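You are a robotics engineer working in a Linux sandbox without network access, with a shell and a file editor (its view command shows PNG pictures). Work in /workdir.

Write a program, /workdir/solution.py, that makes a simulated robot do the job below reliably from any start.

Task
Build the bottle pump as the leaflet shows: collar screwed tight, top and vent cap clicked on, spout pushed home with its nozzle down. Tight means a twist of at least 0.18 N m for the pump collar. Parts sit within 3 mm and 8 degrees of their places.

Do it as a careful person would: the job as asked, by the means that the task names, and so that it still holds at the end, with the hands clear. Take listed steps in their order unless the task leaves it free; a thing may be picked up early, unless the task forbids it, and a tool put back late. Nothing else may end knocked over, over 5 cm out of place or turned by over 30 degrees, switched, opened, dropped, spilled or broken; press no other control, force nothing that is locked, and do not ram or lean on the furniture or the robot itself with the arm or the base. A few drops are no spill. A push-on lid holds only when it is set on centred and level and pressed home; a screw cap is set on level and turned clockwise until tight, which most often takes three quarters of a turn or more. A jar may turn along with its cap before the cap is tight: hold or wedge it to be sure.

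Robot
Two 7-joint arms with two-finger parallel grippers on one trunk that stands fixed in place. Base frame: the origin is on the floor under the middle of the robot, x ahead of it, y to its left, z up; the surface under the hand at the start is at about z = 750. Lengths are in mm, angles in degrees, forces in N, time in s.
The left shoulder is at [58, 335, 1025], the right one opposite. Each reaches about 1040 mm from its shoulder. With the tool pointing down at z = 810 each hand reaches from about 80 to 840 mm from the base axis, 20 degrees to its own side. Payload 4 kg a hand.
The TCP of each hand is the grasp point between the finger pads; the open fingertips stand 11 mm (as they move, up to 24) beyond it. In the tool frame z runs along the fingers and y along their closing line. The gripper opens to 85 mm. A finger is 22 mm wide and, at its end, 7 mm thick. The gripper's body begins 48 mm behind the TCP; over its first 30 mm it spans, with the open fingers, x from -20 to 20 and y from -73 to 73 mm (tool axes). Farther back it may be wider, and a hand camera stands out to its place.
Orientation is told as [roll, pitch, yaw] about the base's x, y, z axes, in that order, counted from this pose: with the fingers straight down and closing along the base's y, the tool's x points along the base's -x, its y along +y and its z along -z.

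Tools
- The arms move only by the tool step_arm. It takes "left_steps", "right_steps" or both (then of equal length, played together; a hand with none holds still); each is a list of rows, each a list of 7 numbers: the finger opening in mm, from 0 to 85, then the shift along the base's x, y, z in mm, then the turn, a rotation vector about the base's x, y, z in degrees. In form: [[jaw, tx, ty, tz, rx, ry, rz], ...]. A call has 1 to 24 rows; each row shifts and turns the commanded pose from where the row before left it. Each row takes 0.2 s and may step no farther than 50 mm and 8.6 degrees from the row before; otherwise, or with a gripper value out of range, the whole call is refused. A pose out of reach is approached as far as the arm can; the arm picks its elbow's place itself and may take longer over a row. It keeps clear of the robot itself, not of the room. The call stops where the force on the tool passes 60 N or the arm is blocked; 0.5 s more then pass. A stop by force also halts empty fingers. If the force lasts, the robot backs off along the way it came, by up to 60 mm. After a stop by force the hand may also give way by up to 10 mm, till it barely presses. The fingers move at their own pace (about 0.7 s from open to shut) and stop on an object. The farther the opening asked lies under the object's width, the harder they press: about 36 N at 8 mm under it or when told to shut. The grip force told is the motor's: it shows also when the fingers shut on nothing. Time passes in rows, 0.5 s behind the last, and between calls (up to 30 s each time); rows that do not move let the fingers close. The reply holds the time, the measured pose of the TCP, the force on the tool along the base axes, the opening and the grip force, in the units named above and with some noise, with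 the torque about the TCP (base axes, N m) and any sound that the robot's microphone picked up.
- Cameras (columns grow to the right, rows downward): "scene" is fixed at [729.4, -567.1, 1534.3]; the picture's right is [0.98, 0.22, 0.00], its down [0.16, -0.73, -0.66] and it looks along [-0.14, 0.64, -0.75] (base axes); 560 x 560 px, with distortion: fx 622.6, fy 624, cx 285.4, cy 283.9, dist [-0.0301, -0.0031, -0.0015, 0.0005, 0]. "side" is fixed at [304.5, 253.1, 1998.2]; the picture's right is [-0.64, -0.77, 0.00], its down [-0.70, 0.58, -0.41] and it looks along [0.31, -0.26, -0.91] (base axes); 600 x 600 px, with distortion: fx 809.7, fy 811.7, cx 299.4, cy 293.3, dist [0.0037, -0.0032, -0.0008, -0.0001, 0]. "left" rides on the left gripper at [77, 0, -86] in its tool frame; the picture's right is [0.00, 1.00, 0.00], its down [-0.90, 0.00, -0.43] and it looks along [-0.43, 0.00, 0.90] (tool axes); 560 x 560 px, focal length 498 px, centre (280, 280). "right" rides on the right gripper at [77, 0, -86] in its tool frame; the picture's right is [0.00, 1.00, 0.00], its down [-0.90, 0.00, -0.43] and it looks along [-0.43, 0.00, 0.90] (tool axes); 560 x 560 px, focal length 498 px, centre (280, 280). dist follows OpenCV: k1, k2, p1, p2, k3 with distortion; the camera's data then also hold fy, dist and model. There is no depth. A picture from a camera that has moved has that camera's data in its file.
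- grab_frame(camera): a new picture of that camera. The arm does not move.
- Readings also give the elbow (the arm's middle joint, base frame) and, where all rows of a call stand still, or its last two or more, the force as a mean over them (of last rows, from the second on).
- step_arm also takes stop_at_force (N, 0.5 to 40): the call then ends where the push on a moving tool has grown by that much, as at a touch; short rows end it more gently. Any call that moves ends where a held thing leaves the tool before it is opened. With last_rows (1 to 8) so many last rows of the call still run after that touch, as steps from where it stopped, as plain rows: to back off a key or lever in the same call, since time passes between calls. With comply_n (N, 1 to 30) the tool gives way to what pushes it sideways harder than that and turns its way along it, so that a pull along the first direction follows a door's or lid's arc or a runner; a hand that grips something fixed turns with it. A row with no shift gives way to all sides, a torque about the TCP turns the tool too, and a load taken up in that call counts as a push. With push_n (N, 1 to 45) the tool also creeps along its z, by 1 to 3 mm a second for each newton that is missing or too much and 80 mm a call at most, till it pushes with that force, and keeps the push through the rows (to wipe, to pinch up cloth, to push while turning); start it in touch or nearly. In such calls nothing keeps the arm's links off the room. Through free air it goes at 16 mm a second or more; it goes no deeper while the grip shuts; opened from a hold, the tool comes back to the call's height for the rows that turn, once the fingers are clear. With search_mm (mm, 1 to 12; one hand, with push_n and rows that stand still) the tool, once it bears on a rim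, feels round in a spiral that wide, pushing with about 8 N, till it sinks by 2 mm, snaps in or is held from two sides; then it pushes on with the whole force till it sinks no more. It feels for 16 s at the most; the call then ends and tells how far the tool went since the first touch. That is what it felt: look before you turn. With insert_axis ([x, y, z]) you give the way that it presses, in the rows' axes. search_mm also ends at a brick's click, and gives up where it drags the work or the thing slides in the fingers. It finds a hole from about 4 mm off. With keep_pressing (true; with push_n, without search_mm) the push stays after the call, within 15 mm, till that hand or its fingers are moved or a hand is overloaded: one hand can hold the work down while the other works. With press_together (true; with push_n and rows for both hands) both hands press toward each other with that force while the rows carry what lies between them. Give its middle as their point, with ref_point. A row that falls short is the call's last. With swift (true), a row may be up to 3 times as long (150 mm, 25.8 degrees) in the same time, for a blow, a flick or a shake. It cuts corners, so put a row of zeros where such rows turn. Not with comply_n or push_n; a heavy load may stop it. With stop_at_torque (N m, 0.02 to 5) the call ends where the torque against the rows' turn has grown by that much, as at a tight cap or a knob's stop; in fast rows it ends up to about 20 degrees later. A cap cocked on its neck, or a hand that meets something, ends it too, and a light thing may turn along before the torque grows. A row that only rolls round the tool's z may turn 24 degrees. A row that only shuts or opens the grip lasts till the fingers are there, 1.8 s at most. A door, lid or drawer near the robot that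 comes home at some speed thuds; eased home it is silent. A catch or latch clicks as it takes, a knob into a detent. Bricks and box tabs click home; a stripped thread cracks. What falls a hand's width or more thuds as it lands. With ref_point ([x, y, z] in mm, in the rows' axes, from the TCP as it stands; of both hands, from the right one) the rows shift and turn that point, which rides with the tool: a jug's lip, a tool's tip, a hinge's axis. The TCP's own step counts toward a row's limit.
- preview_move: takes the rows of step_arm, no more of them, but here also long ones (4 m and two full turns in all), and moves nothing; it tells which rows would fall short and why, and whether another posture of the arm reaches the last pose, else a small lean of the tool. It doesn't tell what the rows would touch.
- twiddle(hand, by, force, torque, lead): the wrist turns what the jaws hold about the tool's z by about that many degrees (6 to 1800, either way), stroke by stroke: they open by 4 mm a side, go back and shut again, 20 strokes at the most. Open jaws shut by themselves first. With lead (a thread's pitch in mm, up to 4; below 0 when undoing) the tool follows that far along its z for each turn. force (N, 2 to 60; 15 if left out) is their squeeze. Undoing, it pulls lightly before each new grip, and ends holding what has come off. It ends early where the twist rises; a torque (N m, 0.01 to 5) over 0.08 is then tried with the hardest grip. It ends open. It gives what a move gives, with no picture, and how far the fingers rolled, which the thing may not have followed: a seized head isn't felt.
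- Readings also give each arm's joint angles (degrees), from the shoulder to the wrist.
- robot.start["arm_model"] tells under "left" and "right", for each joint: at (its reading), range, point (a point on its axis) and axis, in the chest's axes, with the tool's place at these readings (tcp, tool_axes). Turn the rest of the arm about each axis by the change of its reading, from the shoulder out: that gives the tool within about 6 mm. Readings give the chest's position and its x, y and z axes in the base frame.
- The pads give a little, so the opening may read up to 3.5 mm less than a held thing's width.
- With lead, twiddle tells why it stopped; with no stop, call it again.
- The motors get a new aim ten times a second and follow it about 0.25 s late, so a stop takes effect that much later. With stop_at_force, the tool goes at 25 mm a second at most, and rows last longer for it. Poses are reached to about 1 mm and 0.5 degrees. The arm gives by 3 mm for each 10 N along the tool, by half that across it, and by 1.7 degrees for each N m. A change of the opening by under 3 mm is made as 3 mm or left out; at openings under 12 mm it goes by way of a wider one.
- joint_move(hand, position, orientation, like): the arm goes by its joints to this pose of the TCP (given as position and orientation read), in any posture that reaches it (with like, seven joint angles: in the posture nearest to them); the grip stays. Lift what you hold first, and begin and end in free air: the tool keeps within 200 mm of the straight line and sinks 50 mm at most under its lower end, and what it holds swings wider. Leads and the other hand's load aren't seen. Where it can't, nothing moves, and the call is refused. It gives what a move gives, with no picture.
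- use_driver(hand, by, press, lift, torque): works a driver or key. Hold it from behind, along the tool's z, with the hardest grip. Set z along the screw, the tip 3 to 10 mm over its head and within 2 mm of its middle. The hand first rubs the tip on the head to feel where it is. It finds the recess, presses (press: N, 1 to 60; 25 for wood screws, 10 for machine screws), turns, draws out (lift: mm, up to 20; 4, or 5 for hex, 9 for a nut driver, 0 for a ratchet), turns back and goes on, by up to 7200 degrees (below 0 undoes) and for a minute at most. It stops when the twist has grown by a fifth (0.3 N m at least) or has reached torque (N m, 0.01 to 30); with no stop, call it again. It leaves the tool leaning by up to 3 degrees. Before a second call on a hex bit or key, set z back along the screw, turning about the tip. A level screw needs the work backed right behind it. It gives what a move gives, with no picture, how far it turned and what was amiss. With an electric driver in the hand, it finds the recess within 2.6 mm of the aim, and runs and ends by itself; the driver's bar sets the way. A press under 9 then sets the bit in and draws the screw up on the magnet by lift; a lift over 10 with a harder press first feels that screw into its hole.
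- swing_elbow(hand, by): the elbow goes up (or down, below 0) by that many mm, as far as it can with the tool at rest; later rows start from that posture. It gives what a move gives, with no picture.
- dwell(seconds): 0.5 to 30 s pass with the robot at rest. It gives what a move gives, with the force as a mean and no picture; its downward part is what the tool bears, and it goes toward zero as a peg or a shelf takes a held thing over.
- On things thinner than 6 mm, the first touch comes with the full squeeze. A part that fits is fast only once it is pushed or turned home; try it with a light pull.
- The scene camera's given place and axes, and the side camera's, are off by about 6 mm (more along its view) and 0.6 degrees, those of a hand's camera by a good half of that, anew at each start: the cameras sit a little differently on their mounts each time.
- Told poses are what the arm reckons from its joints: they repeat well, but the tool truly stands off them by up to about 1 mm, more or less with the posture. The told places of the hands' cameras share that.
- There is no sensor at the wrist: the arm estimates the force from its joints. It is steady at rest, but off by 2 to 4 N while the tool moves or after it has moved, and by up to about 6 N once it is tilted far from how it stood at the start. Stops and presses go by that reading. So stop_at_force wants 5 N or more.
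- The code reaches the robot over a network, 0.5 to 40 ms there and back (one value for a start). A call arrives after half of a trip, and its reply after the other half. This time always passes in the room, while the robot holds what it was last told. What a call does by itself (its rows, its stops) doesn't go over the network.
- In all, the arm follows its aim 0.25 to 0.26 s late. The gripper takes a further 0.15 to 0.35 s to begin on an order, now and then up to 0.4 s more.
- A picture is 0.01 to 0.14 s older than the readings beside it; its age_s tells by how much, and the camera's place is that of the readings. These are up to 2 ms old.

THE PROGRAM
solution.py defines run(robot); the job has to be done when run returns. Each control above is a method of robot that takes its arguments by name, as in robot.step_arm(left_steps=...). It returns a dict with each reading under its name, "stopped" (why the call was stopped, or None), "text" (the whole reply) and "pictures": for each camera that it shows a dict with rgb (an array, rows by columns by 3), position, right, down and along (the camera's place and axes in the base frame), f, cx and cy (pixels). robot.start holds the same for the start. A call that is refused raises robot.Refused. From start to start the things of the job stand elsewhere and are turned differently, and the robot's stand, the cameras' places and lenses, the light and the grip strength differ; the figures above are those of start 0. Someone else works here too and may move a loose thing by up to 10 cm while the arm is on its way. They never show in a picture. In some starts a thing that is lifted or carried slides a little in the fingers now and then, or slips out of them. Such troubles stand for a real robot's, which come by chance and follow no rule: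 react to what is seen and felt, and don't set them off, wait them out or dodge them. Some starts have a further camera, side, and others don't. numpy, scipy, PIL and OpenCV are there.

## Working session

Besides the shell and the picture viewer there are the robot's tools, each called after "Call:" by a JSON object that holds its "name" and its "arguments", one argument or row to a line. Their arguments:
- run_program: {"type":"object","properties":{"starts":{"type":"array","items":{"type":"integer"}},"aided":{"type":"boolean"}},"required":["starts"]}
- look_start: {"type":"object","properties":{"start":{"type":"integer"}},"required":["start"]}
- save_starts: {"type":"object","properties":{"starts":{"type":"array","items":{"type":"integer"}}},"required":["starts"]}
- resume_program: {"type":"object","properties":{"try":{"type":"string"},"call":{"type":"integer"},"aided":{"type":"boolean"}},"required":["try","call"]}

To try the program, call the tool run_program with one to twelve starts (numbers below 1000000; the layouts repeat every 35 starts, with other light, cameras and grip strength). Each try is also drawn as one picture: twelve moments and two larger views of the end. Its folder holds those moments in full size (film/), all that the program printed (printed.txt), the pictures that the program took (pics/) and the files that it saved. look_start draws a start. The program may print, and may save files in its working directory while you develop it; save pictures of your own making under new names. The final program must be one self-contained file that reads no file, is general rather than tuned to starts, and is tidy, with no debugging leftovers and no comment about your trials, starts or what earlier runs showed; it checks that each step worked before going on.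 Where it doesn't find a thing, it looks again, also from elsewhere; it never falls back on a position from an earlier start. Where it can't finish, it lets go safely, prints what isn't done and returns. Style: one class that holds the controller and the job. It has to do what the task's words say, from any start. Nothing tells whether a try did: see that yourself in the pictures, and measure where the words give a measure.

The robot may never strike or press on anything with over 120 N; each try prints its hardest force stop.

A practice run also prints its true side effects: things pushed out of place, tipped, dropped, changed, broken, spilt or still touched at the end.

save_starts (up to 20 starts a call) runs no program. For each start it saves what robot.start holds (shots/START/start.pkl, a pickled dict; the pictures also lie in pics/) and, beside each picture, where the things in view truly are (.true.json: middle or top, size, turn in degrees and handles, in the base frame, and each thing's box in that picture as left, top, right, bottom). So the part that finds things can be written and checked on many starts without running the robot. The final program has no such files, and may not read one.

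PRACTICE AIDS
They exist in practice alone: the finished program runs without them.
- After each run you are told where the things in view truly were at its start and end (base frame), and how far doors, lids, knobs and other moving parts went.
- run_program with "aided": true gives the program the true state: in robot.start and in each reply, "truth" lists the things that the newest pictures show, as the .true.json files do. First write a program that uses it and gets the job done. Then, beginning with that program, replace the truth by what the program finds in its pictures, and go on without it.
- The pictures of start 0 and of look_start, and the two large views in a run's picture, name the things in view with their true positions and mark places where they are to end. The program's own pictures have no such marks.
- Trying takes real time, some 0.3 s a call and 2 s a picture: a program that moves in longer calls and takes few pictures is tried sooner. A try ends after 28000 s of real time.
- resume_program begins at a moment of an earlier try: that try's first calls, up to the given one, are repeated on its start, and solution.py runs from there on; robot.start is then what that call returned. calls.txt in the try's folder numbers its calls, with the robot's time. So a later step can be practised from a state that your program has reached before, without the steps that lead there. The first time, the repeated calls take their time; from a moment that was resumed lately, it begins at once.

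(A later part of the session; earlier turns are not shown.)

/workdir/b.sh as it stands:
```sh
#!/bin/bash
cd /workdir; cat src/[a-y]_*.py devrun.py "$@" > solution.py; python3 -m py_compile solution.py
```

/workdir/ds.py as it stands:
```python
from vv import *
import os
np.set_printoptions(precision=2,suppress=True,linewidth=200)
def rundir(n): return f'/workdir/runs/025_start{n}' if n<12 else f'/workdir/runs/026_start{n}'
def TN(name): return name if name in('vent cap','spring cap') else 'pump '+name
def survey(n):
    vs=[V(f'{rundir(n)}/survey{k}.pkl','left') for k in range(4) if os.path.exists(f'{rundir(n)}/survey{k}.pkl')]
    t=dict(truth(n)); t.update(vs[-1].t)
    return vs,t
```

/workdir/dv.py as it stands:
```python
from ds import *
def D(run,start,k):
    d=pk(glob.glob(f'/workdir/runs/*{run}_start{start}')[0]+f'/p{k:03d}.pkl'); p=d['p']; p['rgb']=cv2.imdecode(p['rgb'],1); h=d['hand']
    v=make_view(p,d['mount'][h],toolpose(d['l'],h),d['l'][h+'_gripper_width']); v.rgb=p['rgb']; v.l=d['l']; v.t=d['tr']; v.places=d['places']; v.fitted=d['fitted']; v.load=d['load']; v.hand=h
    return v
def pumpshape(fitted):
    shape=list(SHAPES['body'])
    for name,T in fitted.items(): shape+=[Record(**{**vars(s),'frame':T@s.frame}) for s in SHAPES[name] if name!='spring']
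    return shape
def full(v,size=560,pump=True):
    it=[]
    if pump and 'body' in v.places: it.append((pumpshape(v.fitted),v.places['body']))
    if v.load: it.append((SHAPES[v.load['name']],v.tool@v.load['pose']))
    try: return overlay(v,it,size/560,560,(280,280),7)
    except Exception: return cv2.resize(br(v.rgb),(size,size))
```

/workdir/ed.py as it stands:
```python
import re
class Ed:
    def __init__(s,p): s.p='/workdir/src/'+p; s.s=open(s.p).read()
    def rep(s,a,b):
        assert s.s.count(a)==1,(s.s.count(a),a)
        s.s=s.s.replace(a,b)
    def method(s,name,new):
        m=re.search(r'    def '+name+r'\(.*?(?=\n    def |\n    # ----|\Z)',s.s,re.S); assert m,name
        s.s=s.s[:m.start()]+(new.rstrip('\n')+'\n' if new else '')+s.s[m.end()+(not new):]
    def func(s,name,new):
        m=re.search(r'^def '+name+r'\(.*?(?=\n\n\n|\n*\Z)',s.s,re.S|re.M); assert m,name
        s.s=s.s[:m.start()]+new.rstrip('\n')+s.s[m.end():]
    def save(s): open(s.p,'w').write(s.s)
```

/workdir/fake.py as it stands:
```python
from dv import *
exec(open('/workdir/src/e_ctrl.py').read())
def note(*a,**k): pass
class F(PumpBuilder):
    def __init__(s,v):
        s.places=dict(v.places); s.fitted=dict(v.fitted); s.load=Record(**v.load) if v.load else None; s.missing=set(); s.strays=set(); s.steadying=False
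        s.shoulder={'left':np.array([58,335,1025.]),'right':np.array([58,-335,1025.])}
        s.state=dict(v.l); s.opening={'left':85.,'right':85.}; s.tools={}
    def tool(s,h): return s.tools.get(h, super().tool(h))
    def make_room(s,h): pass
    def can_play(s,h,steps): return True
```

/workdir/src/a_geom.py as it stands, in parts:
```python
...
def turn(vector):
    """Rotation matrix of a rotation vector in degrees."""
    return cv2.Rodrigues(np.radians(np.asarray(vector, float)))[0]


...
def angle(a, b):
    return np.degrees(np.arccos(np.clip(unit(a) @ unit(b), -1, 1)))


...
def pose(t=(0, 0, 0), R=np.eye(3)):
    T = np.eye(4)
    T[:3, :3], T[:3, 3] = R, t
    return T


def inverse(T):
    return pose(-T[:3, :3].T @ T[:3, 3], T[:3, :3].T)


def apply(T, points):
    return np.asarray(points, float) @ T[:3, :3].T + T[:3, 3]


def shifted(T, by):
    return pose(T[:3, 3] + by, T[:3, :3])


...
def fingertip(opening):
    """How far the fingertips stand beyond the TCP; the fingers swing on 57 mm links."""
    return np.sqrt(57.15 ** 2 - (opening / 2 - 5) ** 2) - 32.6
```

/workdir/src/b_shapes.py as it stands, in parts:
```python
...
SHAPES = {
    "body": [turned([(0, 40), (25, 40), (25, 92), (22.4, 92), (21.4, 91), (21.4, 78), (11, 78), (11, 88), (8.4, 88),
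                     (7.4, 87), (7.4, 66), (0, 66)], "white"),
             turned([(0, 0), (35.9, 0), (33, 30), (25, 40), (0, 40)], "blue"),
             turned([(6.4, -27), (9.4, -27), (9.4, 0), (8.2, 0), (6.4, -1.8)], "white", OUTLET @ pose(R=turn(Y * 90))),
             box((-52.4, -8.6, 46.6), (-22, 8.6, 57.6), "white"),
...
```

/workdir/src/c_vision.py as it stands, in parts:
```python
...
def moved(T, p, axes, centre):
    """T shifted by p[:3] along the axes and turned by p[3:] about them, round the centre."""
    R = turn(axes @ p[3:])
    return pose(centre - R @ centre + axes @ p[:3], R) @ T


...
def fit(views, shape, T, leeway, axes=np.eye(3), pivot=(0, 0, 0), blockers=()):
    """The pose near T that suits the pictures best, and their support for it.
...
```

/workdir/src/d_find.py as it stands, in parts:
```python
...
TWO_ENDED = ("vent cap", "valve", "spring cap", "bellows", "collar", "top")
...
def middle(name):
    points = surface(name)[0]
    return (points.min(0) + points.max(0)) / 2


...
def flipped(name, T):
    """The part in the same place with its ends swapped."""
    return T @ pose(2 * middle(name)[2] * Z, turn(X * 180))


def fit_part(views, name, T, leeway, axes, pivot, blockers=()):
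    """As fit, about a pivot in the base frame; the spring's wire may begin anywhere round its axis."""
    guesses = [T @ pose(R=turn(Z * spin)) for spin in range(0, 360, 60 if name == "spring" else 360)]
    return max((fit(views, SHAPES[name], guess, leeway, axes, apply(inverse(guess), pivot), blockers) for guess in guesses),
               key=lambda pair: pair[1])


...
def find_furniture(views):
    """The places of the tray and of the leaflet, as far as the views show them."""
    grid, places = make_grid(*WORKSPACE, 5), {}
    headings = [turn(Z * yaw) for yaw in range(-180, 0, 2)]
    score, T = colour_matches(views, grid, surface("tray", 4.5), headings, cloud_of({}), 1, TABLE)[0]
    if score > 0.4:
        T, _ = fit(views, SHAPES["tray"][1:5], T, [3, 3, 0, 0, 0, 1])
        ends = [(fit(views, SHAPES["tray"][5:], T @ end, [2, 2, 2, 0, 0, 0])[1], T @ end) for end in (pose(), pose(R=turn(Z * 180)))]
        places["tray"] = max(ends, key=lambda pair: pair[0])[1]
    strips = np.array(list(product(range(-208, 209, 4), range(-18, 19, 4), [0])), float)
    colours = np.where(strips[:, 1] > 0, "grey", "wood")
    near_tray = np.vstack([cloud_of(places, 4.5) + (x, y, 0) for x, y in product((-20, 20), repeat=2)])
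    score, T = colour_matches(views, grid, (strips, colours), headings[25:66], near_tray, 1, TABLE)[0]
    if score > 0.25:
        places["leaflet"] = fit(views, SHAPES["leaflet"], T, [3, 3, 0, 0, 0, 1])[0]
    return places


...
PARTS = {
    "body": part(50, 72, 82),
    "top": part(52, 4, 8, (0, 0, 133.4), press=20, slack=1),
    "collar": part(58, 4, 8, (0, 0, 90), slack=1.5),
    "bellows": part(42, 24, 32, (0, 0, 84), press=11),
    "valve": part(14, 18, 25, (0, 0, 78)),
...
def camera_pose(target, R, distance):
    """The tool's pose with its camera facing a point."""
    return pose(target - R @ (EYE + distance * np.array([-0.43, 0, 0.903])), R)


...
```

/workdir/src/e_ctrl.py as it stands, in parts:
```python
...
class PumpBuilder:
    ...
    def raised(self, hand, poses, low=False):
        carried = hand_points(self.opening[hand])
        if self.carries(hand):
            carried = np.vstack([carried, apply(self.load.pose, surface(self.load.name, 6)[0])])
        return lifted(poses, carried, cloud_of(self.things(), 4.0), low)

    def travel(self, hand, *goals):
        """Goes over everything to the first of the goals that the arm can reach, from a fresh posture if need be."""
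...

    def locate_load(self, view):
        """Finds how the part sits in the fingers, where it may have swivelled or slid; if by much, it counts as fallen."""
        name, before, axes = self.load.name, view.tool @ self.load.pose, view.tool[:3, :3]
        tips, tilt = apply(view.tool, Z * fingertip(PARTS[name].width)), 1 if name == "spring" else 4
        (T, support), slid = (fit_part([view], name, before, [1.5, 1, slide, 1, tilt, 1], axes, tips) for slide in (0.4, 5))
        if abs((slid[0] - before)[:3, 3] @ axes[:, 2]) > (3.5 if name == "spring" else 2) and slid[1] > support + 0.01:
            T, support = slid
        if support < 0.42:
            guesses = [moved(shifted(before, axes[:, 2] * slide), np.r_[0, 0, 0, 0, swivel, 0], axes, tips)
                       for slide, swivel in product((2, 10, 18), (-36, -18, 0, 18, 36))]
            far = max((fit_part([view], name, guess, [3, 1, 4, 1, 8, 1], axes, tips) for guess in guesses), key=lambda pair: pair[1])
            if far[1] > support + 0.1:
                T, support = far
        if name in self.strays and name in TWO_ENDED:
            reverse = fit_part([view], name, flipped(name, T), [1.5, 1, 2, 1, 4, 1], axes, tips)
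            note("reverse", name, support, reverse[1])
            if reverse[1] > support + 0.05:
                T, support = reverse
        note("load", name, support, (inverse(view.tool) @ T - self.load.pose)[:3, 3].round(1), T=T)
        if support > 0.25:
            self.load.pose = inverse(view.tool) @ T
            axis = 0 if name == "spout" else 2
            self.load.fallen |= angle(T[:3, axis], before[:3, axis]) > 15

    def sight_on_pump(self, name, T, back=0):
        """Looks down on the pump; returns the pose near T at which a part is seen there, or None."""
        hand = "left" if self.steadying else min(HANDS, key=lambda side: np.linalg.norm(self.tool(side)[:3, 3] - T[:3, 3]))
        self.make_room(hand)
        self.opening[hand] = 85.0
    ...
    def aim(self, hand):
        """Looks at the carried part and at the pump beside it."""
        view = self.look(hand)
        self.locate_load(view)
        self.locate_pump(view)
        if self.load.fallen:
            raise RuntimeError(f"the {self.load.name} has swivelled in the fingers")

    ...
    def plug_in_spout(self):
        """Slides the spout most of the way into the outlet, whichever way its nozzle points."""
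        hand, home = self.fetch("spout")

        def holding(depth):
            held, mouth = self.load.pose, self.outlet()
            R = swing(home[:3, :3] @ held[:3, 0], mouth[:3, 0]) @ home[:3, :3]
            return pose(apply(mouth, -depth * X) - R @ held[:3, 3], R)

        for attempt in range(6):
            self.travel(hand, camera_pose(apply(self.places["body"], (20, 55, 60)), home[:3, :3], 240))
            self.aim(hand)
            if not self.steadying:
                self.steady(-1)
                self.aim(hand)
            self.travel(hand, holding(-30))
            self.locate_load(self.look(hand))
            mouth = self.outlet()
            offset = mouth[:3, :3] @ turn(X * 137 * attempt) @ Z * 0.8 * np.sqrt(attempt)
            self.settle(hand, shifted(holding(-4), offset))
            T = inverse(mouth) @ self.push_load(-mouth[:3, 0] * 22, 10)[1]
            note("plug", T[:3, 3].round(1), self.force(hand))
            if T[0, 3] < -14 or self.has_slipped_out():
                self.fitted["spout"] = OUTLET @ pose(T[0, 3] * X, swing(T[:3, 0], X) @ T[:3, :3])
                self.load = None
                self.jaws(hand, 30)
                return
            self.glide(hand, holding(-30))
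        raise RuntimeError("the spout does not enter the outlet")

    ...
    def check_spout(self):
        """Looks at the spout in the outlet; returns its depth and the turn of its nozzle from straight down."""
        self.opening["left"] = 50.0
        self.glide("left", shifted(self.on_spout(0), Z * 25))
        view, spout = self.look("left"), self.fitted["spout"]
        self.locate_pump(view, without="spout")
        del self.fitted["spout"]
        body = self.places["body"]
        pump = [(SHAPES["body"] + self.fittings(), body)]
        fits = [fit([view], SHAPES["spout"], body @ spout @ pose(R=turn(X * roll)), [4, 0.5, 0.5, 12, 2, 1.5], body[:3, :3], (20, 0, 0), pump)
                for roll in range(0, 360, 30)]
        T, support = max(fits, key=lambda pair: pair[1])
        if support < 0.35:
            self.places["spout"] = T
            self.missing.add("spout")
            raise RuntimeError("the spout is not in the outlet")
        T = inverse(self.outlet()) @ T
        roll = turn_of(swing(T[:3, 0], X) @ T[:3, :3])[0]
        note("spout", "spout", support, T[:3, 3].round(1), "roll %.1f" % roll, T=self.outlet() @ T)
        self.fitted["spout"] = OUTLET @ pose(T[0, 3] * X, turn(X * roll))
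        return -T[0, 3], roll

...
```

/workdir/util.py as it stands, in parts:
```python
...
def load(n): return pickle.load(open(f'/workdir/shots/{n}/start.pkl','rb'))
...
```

```bash
cd /workdir && sed -n '/put the spring cap on/,/292 p43/p' runs/049_start105/log.txt | cut -c1-130; sed -n '/put the bellows on/,/put the collar on/p' runs/049_start105/log.txt | cut -c1-130|grep -v -e inspect -e both -e flat; cat > t.py <<'E'
from dv import *
for k in (54,55,56,76,77):
    v=D('049',105,k); l=v.l; print(k,l['left_position'],l['left_orientation'],l['left_joint angles'])
ims=[]
for k in (42,43):
    v=D('049',105,k); ims.append(cv2.resize(br(v.rgb),(500,500)))
ims.append(full(v,500,False))
cv2.imwrite('v/a.png',np.hstack(ims)[...,::-1])
E
./py t.py
```

```text
[271 p40 340s] STEP put the spring cap on
[272 p40 340s] choose left cost 4.0 gap 5.5 yaw 179 tilt 18
[276 p41 348s] inspect spring cap 0.57 err [-0.5 -1.3 -1.8] tilt 5/0
[280 p42 350s] inspect spring cap 0.41 err [-0.9 -0.2 -0.5] tilt 5/0
[280 p42 350s] flat spring cap 0.73 0.73 beyond 18 err [-0.1 -0.2  0.2] tilt 0/0
[280 p42 350s] both spring cap err [-0.1 -0.2  0.2] tilt 0/0
[281 p42 350s] choose left cost 3.2 gap 4.0 yaw -180 tilt 16
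[285 p42 356s] grip spring cap 30.30 42.60 short -0.6
[287 p42 357s] choose left cost 2.6 gap 0.8 yaw 134 tilt 16
[292 p43 369s] load spring cap 0.65 [-0.7  0.7 -1.2] err [-0.2 -1.2  1.5] tilt 12/1
[407 p52 486s] STEP put the bellows on
[408 p52 486s] choose left cost 0.0 gap 5.5 yaw 165 tilt 0
[417 p54 493s] choose left cost 0.0 gap 5.5 yaw 165 tilt 0
[424 p54 502s] grip bellows 42.20 42.90 short 0.1
[426 p54 503s] choose left cost 0.0 gap 5.9 yaw 141 tilt 0
[431 p55 510s] load bellows 0.29 [ 3.6 -1.4 -0.5] err [-17.1  15.    9.2] tilt 12/16
[431 p55 510s] pump body 0.65 err [-0.1 -0.8  0.2] tilt 0/0
[433 p55 516s] TROUBLE the left hand did not get to [436.  -8. 930.] (out of reach)
[434 p55 516s] choose left cost 0.1 gap 4.5 yaw 162 tilt 12
[436 p55 519s] TROUBLE the left hand did not get to [390.  10. 948.] (out of reach)
[437 p55 519s] choose left cost 0.1 gap 4.5 yaw 112 tilt 12
[441 p56 522s] load bellows 0.22 [-2.6  0.5  0.1] err [-6.9 19.6 15.2] tilt 2/1
[441 p56 522s] pump body 0.67 err [-0.2 -0.7  0.2] tilt 0/0
[443 p56 528s] TROUBLE the left hand did not get to [433.  -9. 930.] (out of reach)
[444 p56 528s] choose left cost 0.0 gap 21.5 yaw -180 tilt 12
[446 p56 533s]    stop stopped in row 22 (left hand): the held thing left the tool; the commanded pose is now the measured one
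[459 p58 547s] search bellows 0.34 err [ 0.3 -1.   0.6] tilt 0/0
[468 p60 562s] choose left cost 0.0 gap 5.5 yaw 150 tilt 0
[472 p60 577s] grip bellows 41.10 42.80 short -0.5
[474 p60 578s] choose left cost 0.2 gap 6.0 yaw -174 tilt 0
[478 p61 583s] reverse bellows 0.61 0.35
[478 p61 583s] load bellows 0.61 [-2.3  0.9  0.1] err [-0.5 -1.   0.5] tilt 1/0
[478 p61 583s] pump body 0.66 err [-0.2 -0.8  0.2] tilt 0/0
[485 p61 594s]    stop stopped in row 20 (left hand): the force on the tool changed by as much as was asked; the commanded pose no
[485 p61 594s] down bellows gap 0.2  [1.5 1.3 1.8] ([834.0, 893.0], 46.0)
[491 p62 598s] pump body 0.67 err [-0.3 -0.6  0.2] tilt 0/0
[491 p62 598s] seat bellows 0.55 0.26 [ 0.2 -0.2  0.8] 0 err [ 0.  -0.4  1. ] tilt 0/0
[491 p62 598s] STEP put the collar on
54 [669.7, 109.6, 850.2] [-0.2, 0.4, 165.2] [20.8, 55.9, 2.3, 52.7, -1.7, 71.0, -4.1]
55 [391.7, 28.4, 948.8] [-0.3, 0.0, 141.5] [38.0, 24.5, -6.2, 94.2, 3.3, 61.5, -6.8]
56 [414.8, 37.2, 948.4] [-0.5, -12.2, 111.9] [37.3, 33.6, -9.8, 80.4, 10.7, 77.8, 18.8]
76 [439.5, 22.5, 934.1] [-27.5, 8.5, -98.5] [52.8, 56.2, 46.2, 54.5, -33.3, 110.1, -99.4]
77 [439.7, 21.8, 934.0] [-27.4, 8.4, -98.6] [52.9, 56.2, 46.2, 54.5, -33.3, 110.0, -99.5]
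```

View /workdir/v/a.png

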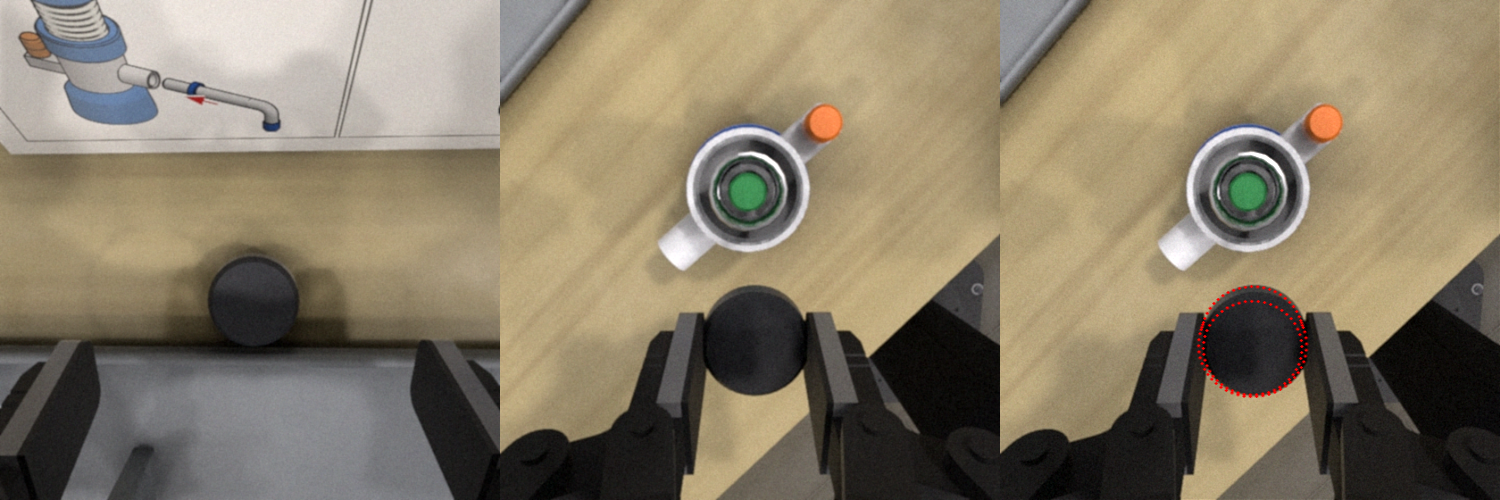

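```bash
cd /workdir && cat > t.py <<'E'
from dv import *
ims=[]
for k in (55,56,76):
    v=D('049',105,k); ims.append(full(v,500,False)); print(v.t['pump bellows'], v.l['left_gripper_width'],v.l['left_gripper_force'],v.l['left_wrist_force'])
cv2.imwrite('v/a.png',np.hstack(ims)[...,::-1])
E
./py t.py; sed -n '431,447p' runs/049_start105/calls.txt | tr '\n' ';'
```

```text
{'name': 'pump bellows', 'centre': [408.0, 16.0, 922.0], 'size': [49.0, 49.0, 58.0], 'yaw': 1.0, 'tilt': 16, 'foot_top_z': [884.0, 959.0]} 40.3 26.4 [-2.1, 2.4, -0.6]
{'name': 'pump bellows', 'centre': [420.0, 25.0, 917.0], 'size': [49.0, 49.0, 58.0], 'yaw': -29.0, 'tilt': 1, 'foot_top_z': [888.0, 947.0]} 40.0 25.5 [0.0, 0.2, 1.5]
{'name': 'pump bellows', 'centre': [433.0, -2.0, 863.0], 'size': [49.0, 49.0, 58.0], 'yaw': 46.0, 'tilt': 0, 'foot_top_z': [834.0, 892.0]} 11.5 30.4 [-3.7, 4.3, 13.1]
431 510.5 s grab_frame;432 515.8 s step_arm;433 516.5 s step_arm;434 516.6 s preview_move;435 516.6 s preview_move;436 518.9 s step_arm;437 519.0 s preview_move;438 519.0 s preview_move;439 521.7 s step_arm;440 522.4 s step_arm;441 522.4 s grab_frame;442 527.5 s step_arm;443 528.1 s step_arm;444 528.3 s preview_move;445 528.4 s preview_move;446 533.1 s step_arm;447 533.1 s preview_move;
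```

View /workdir/v/a.png

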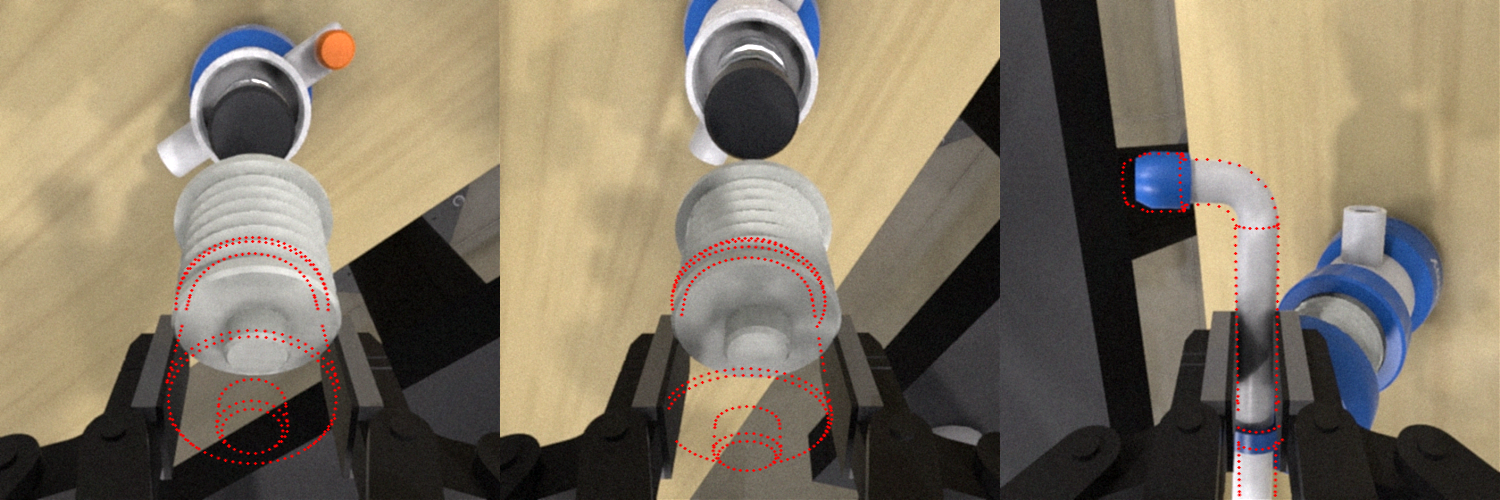

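```bash
cd /workdir && sed -n '/^def fit(/,/^def fit_mount/p' src/c_vision.py; cat > bench3.py <<'E'
from fake import *
import os,re,sys
from multiprocessing import Pool
def TN(name): return name if name in('vent cap','spring cap') else 'pump '+name
jobs=[]
for d in sorted(glob.glob('/workdir/runs/04[45679]_start*')):
    run,st=os.path.basename(d).split('_start')
    for l in open(d+'/log.txt'):
        m=re.match(r'\[\d+ p(\d+) \d+s\] load ([a-z ]+) 0',l)
        if m and m[2]!='spout': jobs.append((run,st,int(m[1])))
def job(j):
    v=D(*j); name=v.load['name']; before=v.tool@v.load['pose']; axes=v.tool[:3,:3]; tips=apply(v.tool,Z*fingertip(PARTS[name].width)); tilt=1 if name=='spring' else 4
    t=v.t[TN(name)]; out=[]
    for lee in ([1.5,1,.4,1,tilt,1],[1.5,1,.4,0.3,0.3,1],[1.5,1,5,1,tilt,1],[1.5,1,5,0.3,0.3,1]):
        T,s=fit_part([v],name,before,lee,axes,tips)
        out.append((s,angle(T[:3,2],Z)-t['tilt'],*(apply(T,middle(name))-t['centre']),angle(T[:3,2],before[:3,2]),(T-before)[:3,3]@axes[:,2]))
    return j,name,np.array(out)
if __name__=='__main__':
    with Pool(os.cpu_count()) as p: R=p.map(job,jobs)
    pickle.dump(R,open('b3.pkl','wb')); print(len(R))
E
time ./py bench3.py; cat > t.py <<'E'
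import pickle,numpy as np
np.set_printoptions(suppress=True,linewidth=200,precision=2)
R=pickle.load(open('b3.pkl','rb'))
for n in sorted({r[1] for r in R}):
    a=np.array([r[2] for r in R if r[1]==n]); print(n,len(a),'support pct',np.percentile(a[:,0,0],[0,2,10,50]),'tilt err free',np.percentile(abs(a[:,0,1]),[50,90,98,100]),'fixed',np.percentile(abs(a[:,1,1]),[50,90,98,100]))
for j,n,a in R:
    if abs(a[0,1])>3.5 or abs(a[1,1])>3.5 or a[0,0]<0.45: print(j,n,'free s %.2f e %.0f sw %.0f | fixed s %.2f e %.0f | slid s %.2f e %.0f dz %.1f| slidfixed s %.2f e %.0f dz %.1f'%(a[0,0],a[0,1],a[0,5],a[1,0],a[1,1],a[2,0],a[2,1],a[2,6],a[3,0],a[3,1],a[3,6]))
E
./py t.py
```

```text
def fit(views, shape, T, leeway, axes=np.eye(3), pivot=(0, 0, 0), blockers=()):
    """The pose near T that suits the pictures best, and their support for it.

    leeway: the likely shifts along the axes (mm) and turns about them (degrees); pivot: in the shape's frame.
    """
    leeway = np.array(leeway, float)
    T = hunt(views, shape, T, leeway, axes, apply(T, pivot), blockers)
    place = partial(moved, T, axes=axes, centre=apply(T, pivot))
    p, support = adjust([(view, shape, place, blockers) for view in views], np.minimum(leeway, 5))
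    return place(p), support


def fit_mount(views, shape, T):
506
bellows 73 support pct [0.22 0.28 0.47 0.6 ] tilt err free [0.56 0.98 3.32 4.67] fixed [ 0.43  0.83  5.65 15.67]
collar 58 support pct [0.49 0.51 0.52 0.55] tilt err free [0.3  0.53 0.73 1.1 ] fixed [0.23 0.5  0.61 0.61]
spring 62 support pct [0.62 0.62 0.65 0.71] tilt err free [  0.3    0.61 140.46 179.51] fixed [  0.26   0.8  140.33 179.72]
spring cap 68 support pct [0.58 0.61 0.64 0.81] tilt err free [ 0.63 10.79 11.76 13.86] fixed [ 1.49  7.23 11.16 11.39]
top 59 support pct [0.29 0.7  0.73 0.76] tilt err free [0.38 0.78 1.82 4.22] fixed [0.28 0.56 0.82 6.9 ]
valve 67 support pct [0.69 0.72 0.74 0.78] tilt err free [0.32 0.73 1.17 1.27] fixed [0.53 1.41 1.52 1.66]
vent cap 119 support pct [0.64 0.75 0.78 0.84] tilt err free [0.45 0.95 2.   7.93] fixed [0.44 1.4  3.1  7.51]
('044', '37', 38) bellows free s 0.30 e 2 sw 2 | fixed s 0.33 e 0 | slid s 0.47 e 3 dz -5.4| slidfixed s 0.58 e 0 dz -5.0
('044', '37', 39) bellows free s 0.30 e 2 sw 2 | fixed s 0.30 e 3 | slid s 0.63 e 1 dz -7.2| slidfixed s 0.47 e 3 dz -7.5
('044', '38', 18) vent cap free s 0.65 e 7 sw 7 | fixed s 0.74 e 0 | slid s 0.66 e 7 dz 0.5| slidfixed s 0.73 e 0 dz 0.1
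('044', '38', 19) vent cap free s 0.64 e 8 sw 1 | fixed s 0.65 e 8 | slid s 0.66 e 8 dz 0.4| slidfixed s 0.66 e 8 dz 0.7
('044', '43', 59) top free s 0.29 e -4 sw 3 | fixed s 0.27 e -7 | slid s 0.68 e -2 dz 11.5| slidfixed s 0.46 e -6 dz 9.5
('044', '54', 33) spring cap free s 0.80 e -1 sw 3 | fixed s 0.62 e -4 | slid s 0.85 e -1 dz -1.4| slidfixed s 0.67 e -4 dz -1.5
('044', '59', 18) vent cap free s 0.84 e -0 sw 4 | fixed s 0.71 e -4 | slid s 0.85 e -0 dz -0.8| slidfixed s 0.73 e -4 dz 1.0
('045', '45', 33) spring cap free s 0.85 e -1 sw 3 | fixed s 0.66 e -4 | slid s 0.90 e -1 dz -1.6| slidfixed s 0.71 e -3 dz -1.5
('045', '48', 45) spring free s 0.73 e -179 sw 0 | fixed s 0.72 e -180 | slid s 0.73 e -179 dz 1.0| slidfixed s 0.73 e -180 dz 1.0
('045', '50', 34) spring cap free s 0.83 e -1 sw 3 | fixed s 0.67 e -4 | slid s 0.87 e -1 dz -1.4| slidfixed s 0.68 e -4 dz -1.0
('045', '55', 33) spring cap free s 0.71 e -2 sw 3 | fixed s 0.63 e -5 | slid s 0.79 e -2 dz -1.7| slidfixed s 0.68 e -5 dz -1.6
('045', '56', 40) spring free s 0.68 e -180 sw 0 | fixed s 0.68 e -180 | slid s 0.68 e -180 dz -0.2| slidfixed s 0.68 e -180 dz -0.2
('046', '70', 40) spring cap free s 0.60 e 5 sw 7 | fixed s 0.74 e -2 | slid s 0.60 e 9 dz -1.9| slidfixed s 0.74 e -2 dz -0.3
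('046', '71', 33) spring cap free s 0.68 e -3 sw 2 | fixed s 0.59 e -5 | slid s 0.79 e -1 dz -1.6| slidfixed s 0.64 e -5 dz -1.1
('046', '72', 33) spring cap free s 0.81 e -1 sw 3 | fixed s 0.66 e -4 | slid s 0.86 e -1 dz -1.4| slidfixed s 0.68 e -4 dz -0.9
('046', '72', 37) bellows free s 0.32 e 5 sw 5 | fixed s 0.32 e 0 | slid s 0.59 e 1 dz -6.6| slidfixed s 0.59 e 1 dz -6.6
('046', '73', 43) bellows free s 0.27 e -0 sw 7 | fixed s 0.28 e -8 | slid s 0.28 e -2 dz 5.2| slidfixed s 0.26 e -8 dz 8.2
('046', '76', 37) bellows free s 0.30 e 2 sw 2 | fixed s 0.30 e 0 | slid s 0.62 e 0 dz -6.8| slidfixed s 0.62 e 0 dz -6.8
('047', '75', 37) spring cap free s 0.81 e -1 sw 3 | fixed s 0.65 e -4 | slid s 0.88 e -1 dz -2.0| slidfixed s 0.70 e -4 dz -1.6
('047', '77', 37) spring cap free s 0.77 e -3 sw 4 | fixed s 0.69 e -6 | slid s 0.87 e -2 dz -1.8| slidfixed s 0.70 e -6 dz -0.7
('047', '80', 37) spring cap free s 0.69 e -2 sw 3 | fixed s 0.56 e -5 | slid s 0.80 e -1 dz -1.3| slidfixed s 0.61 e -5 dz -1.2
('047', '84', 39) spring cap free s 0.72 e -2 sw 8 | fixed s 0.61 e -9 | slid s 0.72 e -3 dz -1.8| slidfixed s 0.63 e -9 dz -1.0
('049', '105', 43) spring cap free s 0.65 e 11 sw 12 | fixed s 0.70 e -1 | slid s 0.66 e 11 dz -1.6| slidfixed s 0.70 e -1 dz -0.0
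('049', '105', 44) spring cap free s 0.66 e 11 sw 0 | fixed s 0.66 e 11 | slid s 0.67 e 11 dz -0.2| slidfixed s 0.66 e 11 dz -0.2
('049', '105', 45) spring cap free s 0.63 e 11 sw 0 | fixed s 0.65 e 11 | slid s 0.63 e 11 dz 0.2| slidfixed s 0.64 e 11 dz 0.2
('049', '105', 46) spring cap free s 0.67 e 11 sw 0 | fixed s 0.66 e 11 | slid s 0.66 e 11 dz 0.0| slidfixed s 0.66 e 11 dz -0.0
('049', '105', 47) spring cap free s 0.64 e 10 sw 1 | fixed s 0.64 e 11 | slid s 0.64 e 10 dz -0.2| slidfixed s 0.64 e 11 dz -0.3
('049', '105', 48) spring cap free s 0.64 e 12 sw 1 | fixed s 0.64 e 11 | slid s 0.65 e 12 dz -0.1| slidfixed s 0.64 e 11 dz -0.1
('049', '105', 55) bellows free s 0.29 e -4 sw 12 | fixed s 0.29 e -16 | slid s 0.28 e -15 dz 0.5| slidfixed s 0.29 e -16 dz 1.0
('049', '105', 56) bellows free s 0.22 e 1 sw 2 | fixed s 0.19 e -1 | slid s 0.20 e 7 dz 6.0| slidfixed s 0.19 e -1 dz 5.3
('049', '106', 42) spring cap free s 0.81 e -1 sw 3 | fixed s 0.67 e -4 | slid s 0.89 e -1 dz -1.6| slidfixed s 0.69 e -4 dz -1.1
('049', '109', 37) spring cap free s 0.75 e -1 sw 3 | fixed s 0.62 e -4 | slid s 0.79 e -1 dz -1.4| slidfixed s 0.68 e -4 dz -2.0
('049', '90', 20) vent cap free s 0.76 e -2 sw 2 | fixed s 0.71 e -4 | slid s 0.77 e -2 dz -0.0| slidfixed s 0.71 e -4 dz 0.1
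('049', '93', 41) spring cap free s 0.64 e 11 sw 11 | fixed s 0.80 e 0 | slid s 0.68 e 12 dz -2.1| slidfixed s 0.80 e 0 dz -0.4
('049', '93', 42) spring cap free s 0.62 e 7 sw 2 | fixed s 0.67 e 5 | slid s 0.82 e 0 dz 1.2| slidfixed s 0.71 e 5 dz 1.4
('049', '94', 37) spring cap free s 0.61 e 12 sw 12 | fixed s 0.71 e 0 | slid s 0.71 e 2 dz -0.1| slidfixed s 0.72 e 0 dz -0.1
('049', '94', 38) spring cap free s 0.58 e 14 sw 3 | fixed s 0.60 e 11 | slid s 0.58 e 13 dz -0.3| slidfixed s 0.60 e 11 dz -0.3
real	4m27.847s
user	8m40.795s
sys	0m4.356s
```

```bash
cd /workdir && cat > e.py <<'E'
from ed import *
e=Ed('e_ctrl.py')
e.method('locate_load','''    def locate_load(self, view):
        """Finds how the part sits in the fingers, where it may have swivelled or slid; if by much, it counts as fallen."""
        name, before, axes = self.load.name, view.tool @ self.load.pose, view.tool[:3, :3]
        tips = apply(view.tool, Z * fingertip(PARTS[name].width))

        def best_fit(guesses, *leeways):
            return best(fit_part([view], name, guess, leeway, axes, tips) for guess, leeway in product(guesses, leeways))

        (T, support), slid = (best_fit([before], [1.5, 1, slide, 0.3, 0.3, 1], [1.5, 1, slide, 1, 1 if name == "spring" else 4, 1])
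                              for slide in (0.4, 5))
        if abs((slid[0] - before)[:3, 3] @ axes[:, 2]) > (3.5 if name == "spring" else 2) and slid[1] > support + 0.01:
            T, support = slid
        if support < 0.42:
            far = best_fit([moved(shifted(before, axes @ (aside, 0, down)), np.r_[0, 0, 0, 0, swivel, 0], axes, tips)
                            for aside, down, swivel in product((-12, 0, 12), (2, 10, 18), (-36, -18, 0, 18, 36))], [4, 1, 4, 1, 8, 1])
            if far[1] > support + 0.1:
                T, support = far
        if name in self.strays and name in TWO_ENDED:
            reverse = best_fit([flipped(name, T)], [1.5, 1, 2, 1, 4, 1])
            note("reverse", name, support, reverse[1])
            if reverse[1] > support + 0.05:
                T, support = reverse
        note("load", name, support, (inverse(view.tool) @ T - self.load.pose)[:3, 3].round(1), T=T)
        if support > 0.33:
            self.load.pose = inverse(view.tool) @ T
        axis, aside = 0 if name == "spout" else 2, (apply(T, middle(name)) - apply(before, middle(name))) @ axes[:, 0]
        self.load.fallen |= support <= 0.33 or angle(T[:3, axis], before[:3, axis]) > 15 or abs(aside) > 10
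''')
e.rep('''        T, support = max(fits, key=lambda pair: pair[1])
''','''        T, support = best(fits)
''')
e.rep('''            self.travel(hand, camera_pose(apply(self.places["body"], (20, 55, 60)), home[:3, :3], 240))
''','''            self.travel(hand, *self.raised(hand, [camera_pose(apply(self.places["body"], (20, 55, 60)), home[:3, :3], 240)]))
''')
e.rep("has swivelled in the fingers","has shifted in the fingers")
e.save()
e=Ed('d_find.py')
e.rep('''def fit_part(views''','''def best(fits):
    """The (pose, support) pair with the most support."""
    return max(fits, key=lambda pair: pair[1])


def fit_part(views''')
e.rep('''    return max((fit(views, SHAPES[name], guess, leeway, axes, apply(inverse(guess), pivot), blockers) for guess in guesses),
               key=lambda pair: pair[1])
''','''    return best(fit(views, SHAPES[name], guess, leeway, axes, apply(inverse(guess), pivot), blockers) for guess in guesses)
''')
e.rep('''        ends = [(fit(views, SHAPES["tray"][5:], T @ end, [2, 2, 2, 0, 0, 0])[1], T @ end) for end in (pose(), pose(R=turn(Z * 180)))]
        places["tray"] = max(ends, key=lambda pair: pair[0])[1]
''','''        ends = (T, T @ pose(R=turn(Z * 180)))
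        places["tray"] = max(ends, key=lambda end: fit(views, SHAPES["tray"][5:], end, [2, 2, 2, 0, 0, 0])[1])
''')
e.save()
E
python3 e.py; cat > t.py <<'E'
from fake import *
import fake,time
def TN(name): return name if name in('vent cap','spring cap') else 'pump '+name
fake.note=lambda *a,**k: print('   ',*a)
for j in (('049',105,55),('049',105,56),('046',73,43),('044',43,59),('049',105,43),('049',94,37),('044',38,18),('044',37,38),('049',105,76)):
    v=D(*j); f=F(v); t0=time.time(); f.locate_load(v); name=f.load.name; T=v.tool@f.load.pose; t=v.t[TN(name)]
    print(j,name,(apply(T,middle(name))-t['centre']).round(1),round(angle(T[:3,2],Z)),t['tilt'],f.load.fallen,'%.1fs'%(time.time()-t0))
E
./py t.py; grep -h "load spout" runs/04*_start*/log.txt | awk '{print $6}' | sort -n | head -8 | tr '\n' ' '
```

```text
    load bellows 0.49856394633436985 [27.8  0.7  9. ]
('049', 105, 55) bellows [-1.  -0.8 -0.7] 16 16 True 10.6s
    load bellows 0.4962736560403016 [21.5  1.8 10.1]
('049', 105, 56) bellows [-0.5 -0.4  0.3] 1 1 True 10.8s
    load bellows 0.7264412719941499 [ 9.1 -1.6 19.6]
('046', 73, 43) bellows [-0.2 -0.2  0.4] 7 8 True 10.1s
    load top 0.6781541115702103 [ 2.5  0.7 11.5]
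('044', 43, 59) top [-0.3  0.9 -1.2] 5 7 False 0.5s
    load spring cap 0.698614610781331 [ 0.5  0.7 -0.1]
('049', 105, 43) spring cap [-0.3 -1.1  0.9] 0 1 False 0.4s
    load spring cap 0.7149464501692924 [ 0.6 -0.4 -0.1]
('049', 94, 37) spring cap [ 0.2 -0.2  0.6] 0 0 False 0.5s
    load vent cap 0.7412126093136129 [-1.  -0.1  0. ]
('044', 38, 18) vent cap [-0.   0.4 -0.3] 0 0 False 0.3s
    load bellows 0.5770412146033189 [-0.6  1.1 -5. ]
('044', 37, 38) bellows [-1.6 -1.  -0.4] 0 0 False 1.1s
    load spout 0.5487964525815915 [ 1.8 -1.8 -7.7]
('049', 105, 76) spout [-1.4 -1.  -1.6] 121 130 False 0.7s
0.54 0.55 0.55 0.55 0.55 0.56 0.56 0.57 
```

```bash
cd /workdir && ./b.sh
```

```text
(no output)
```

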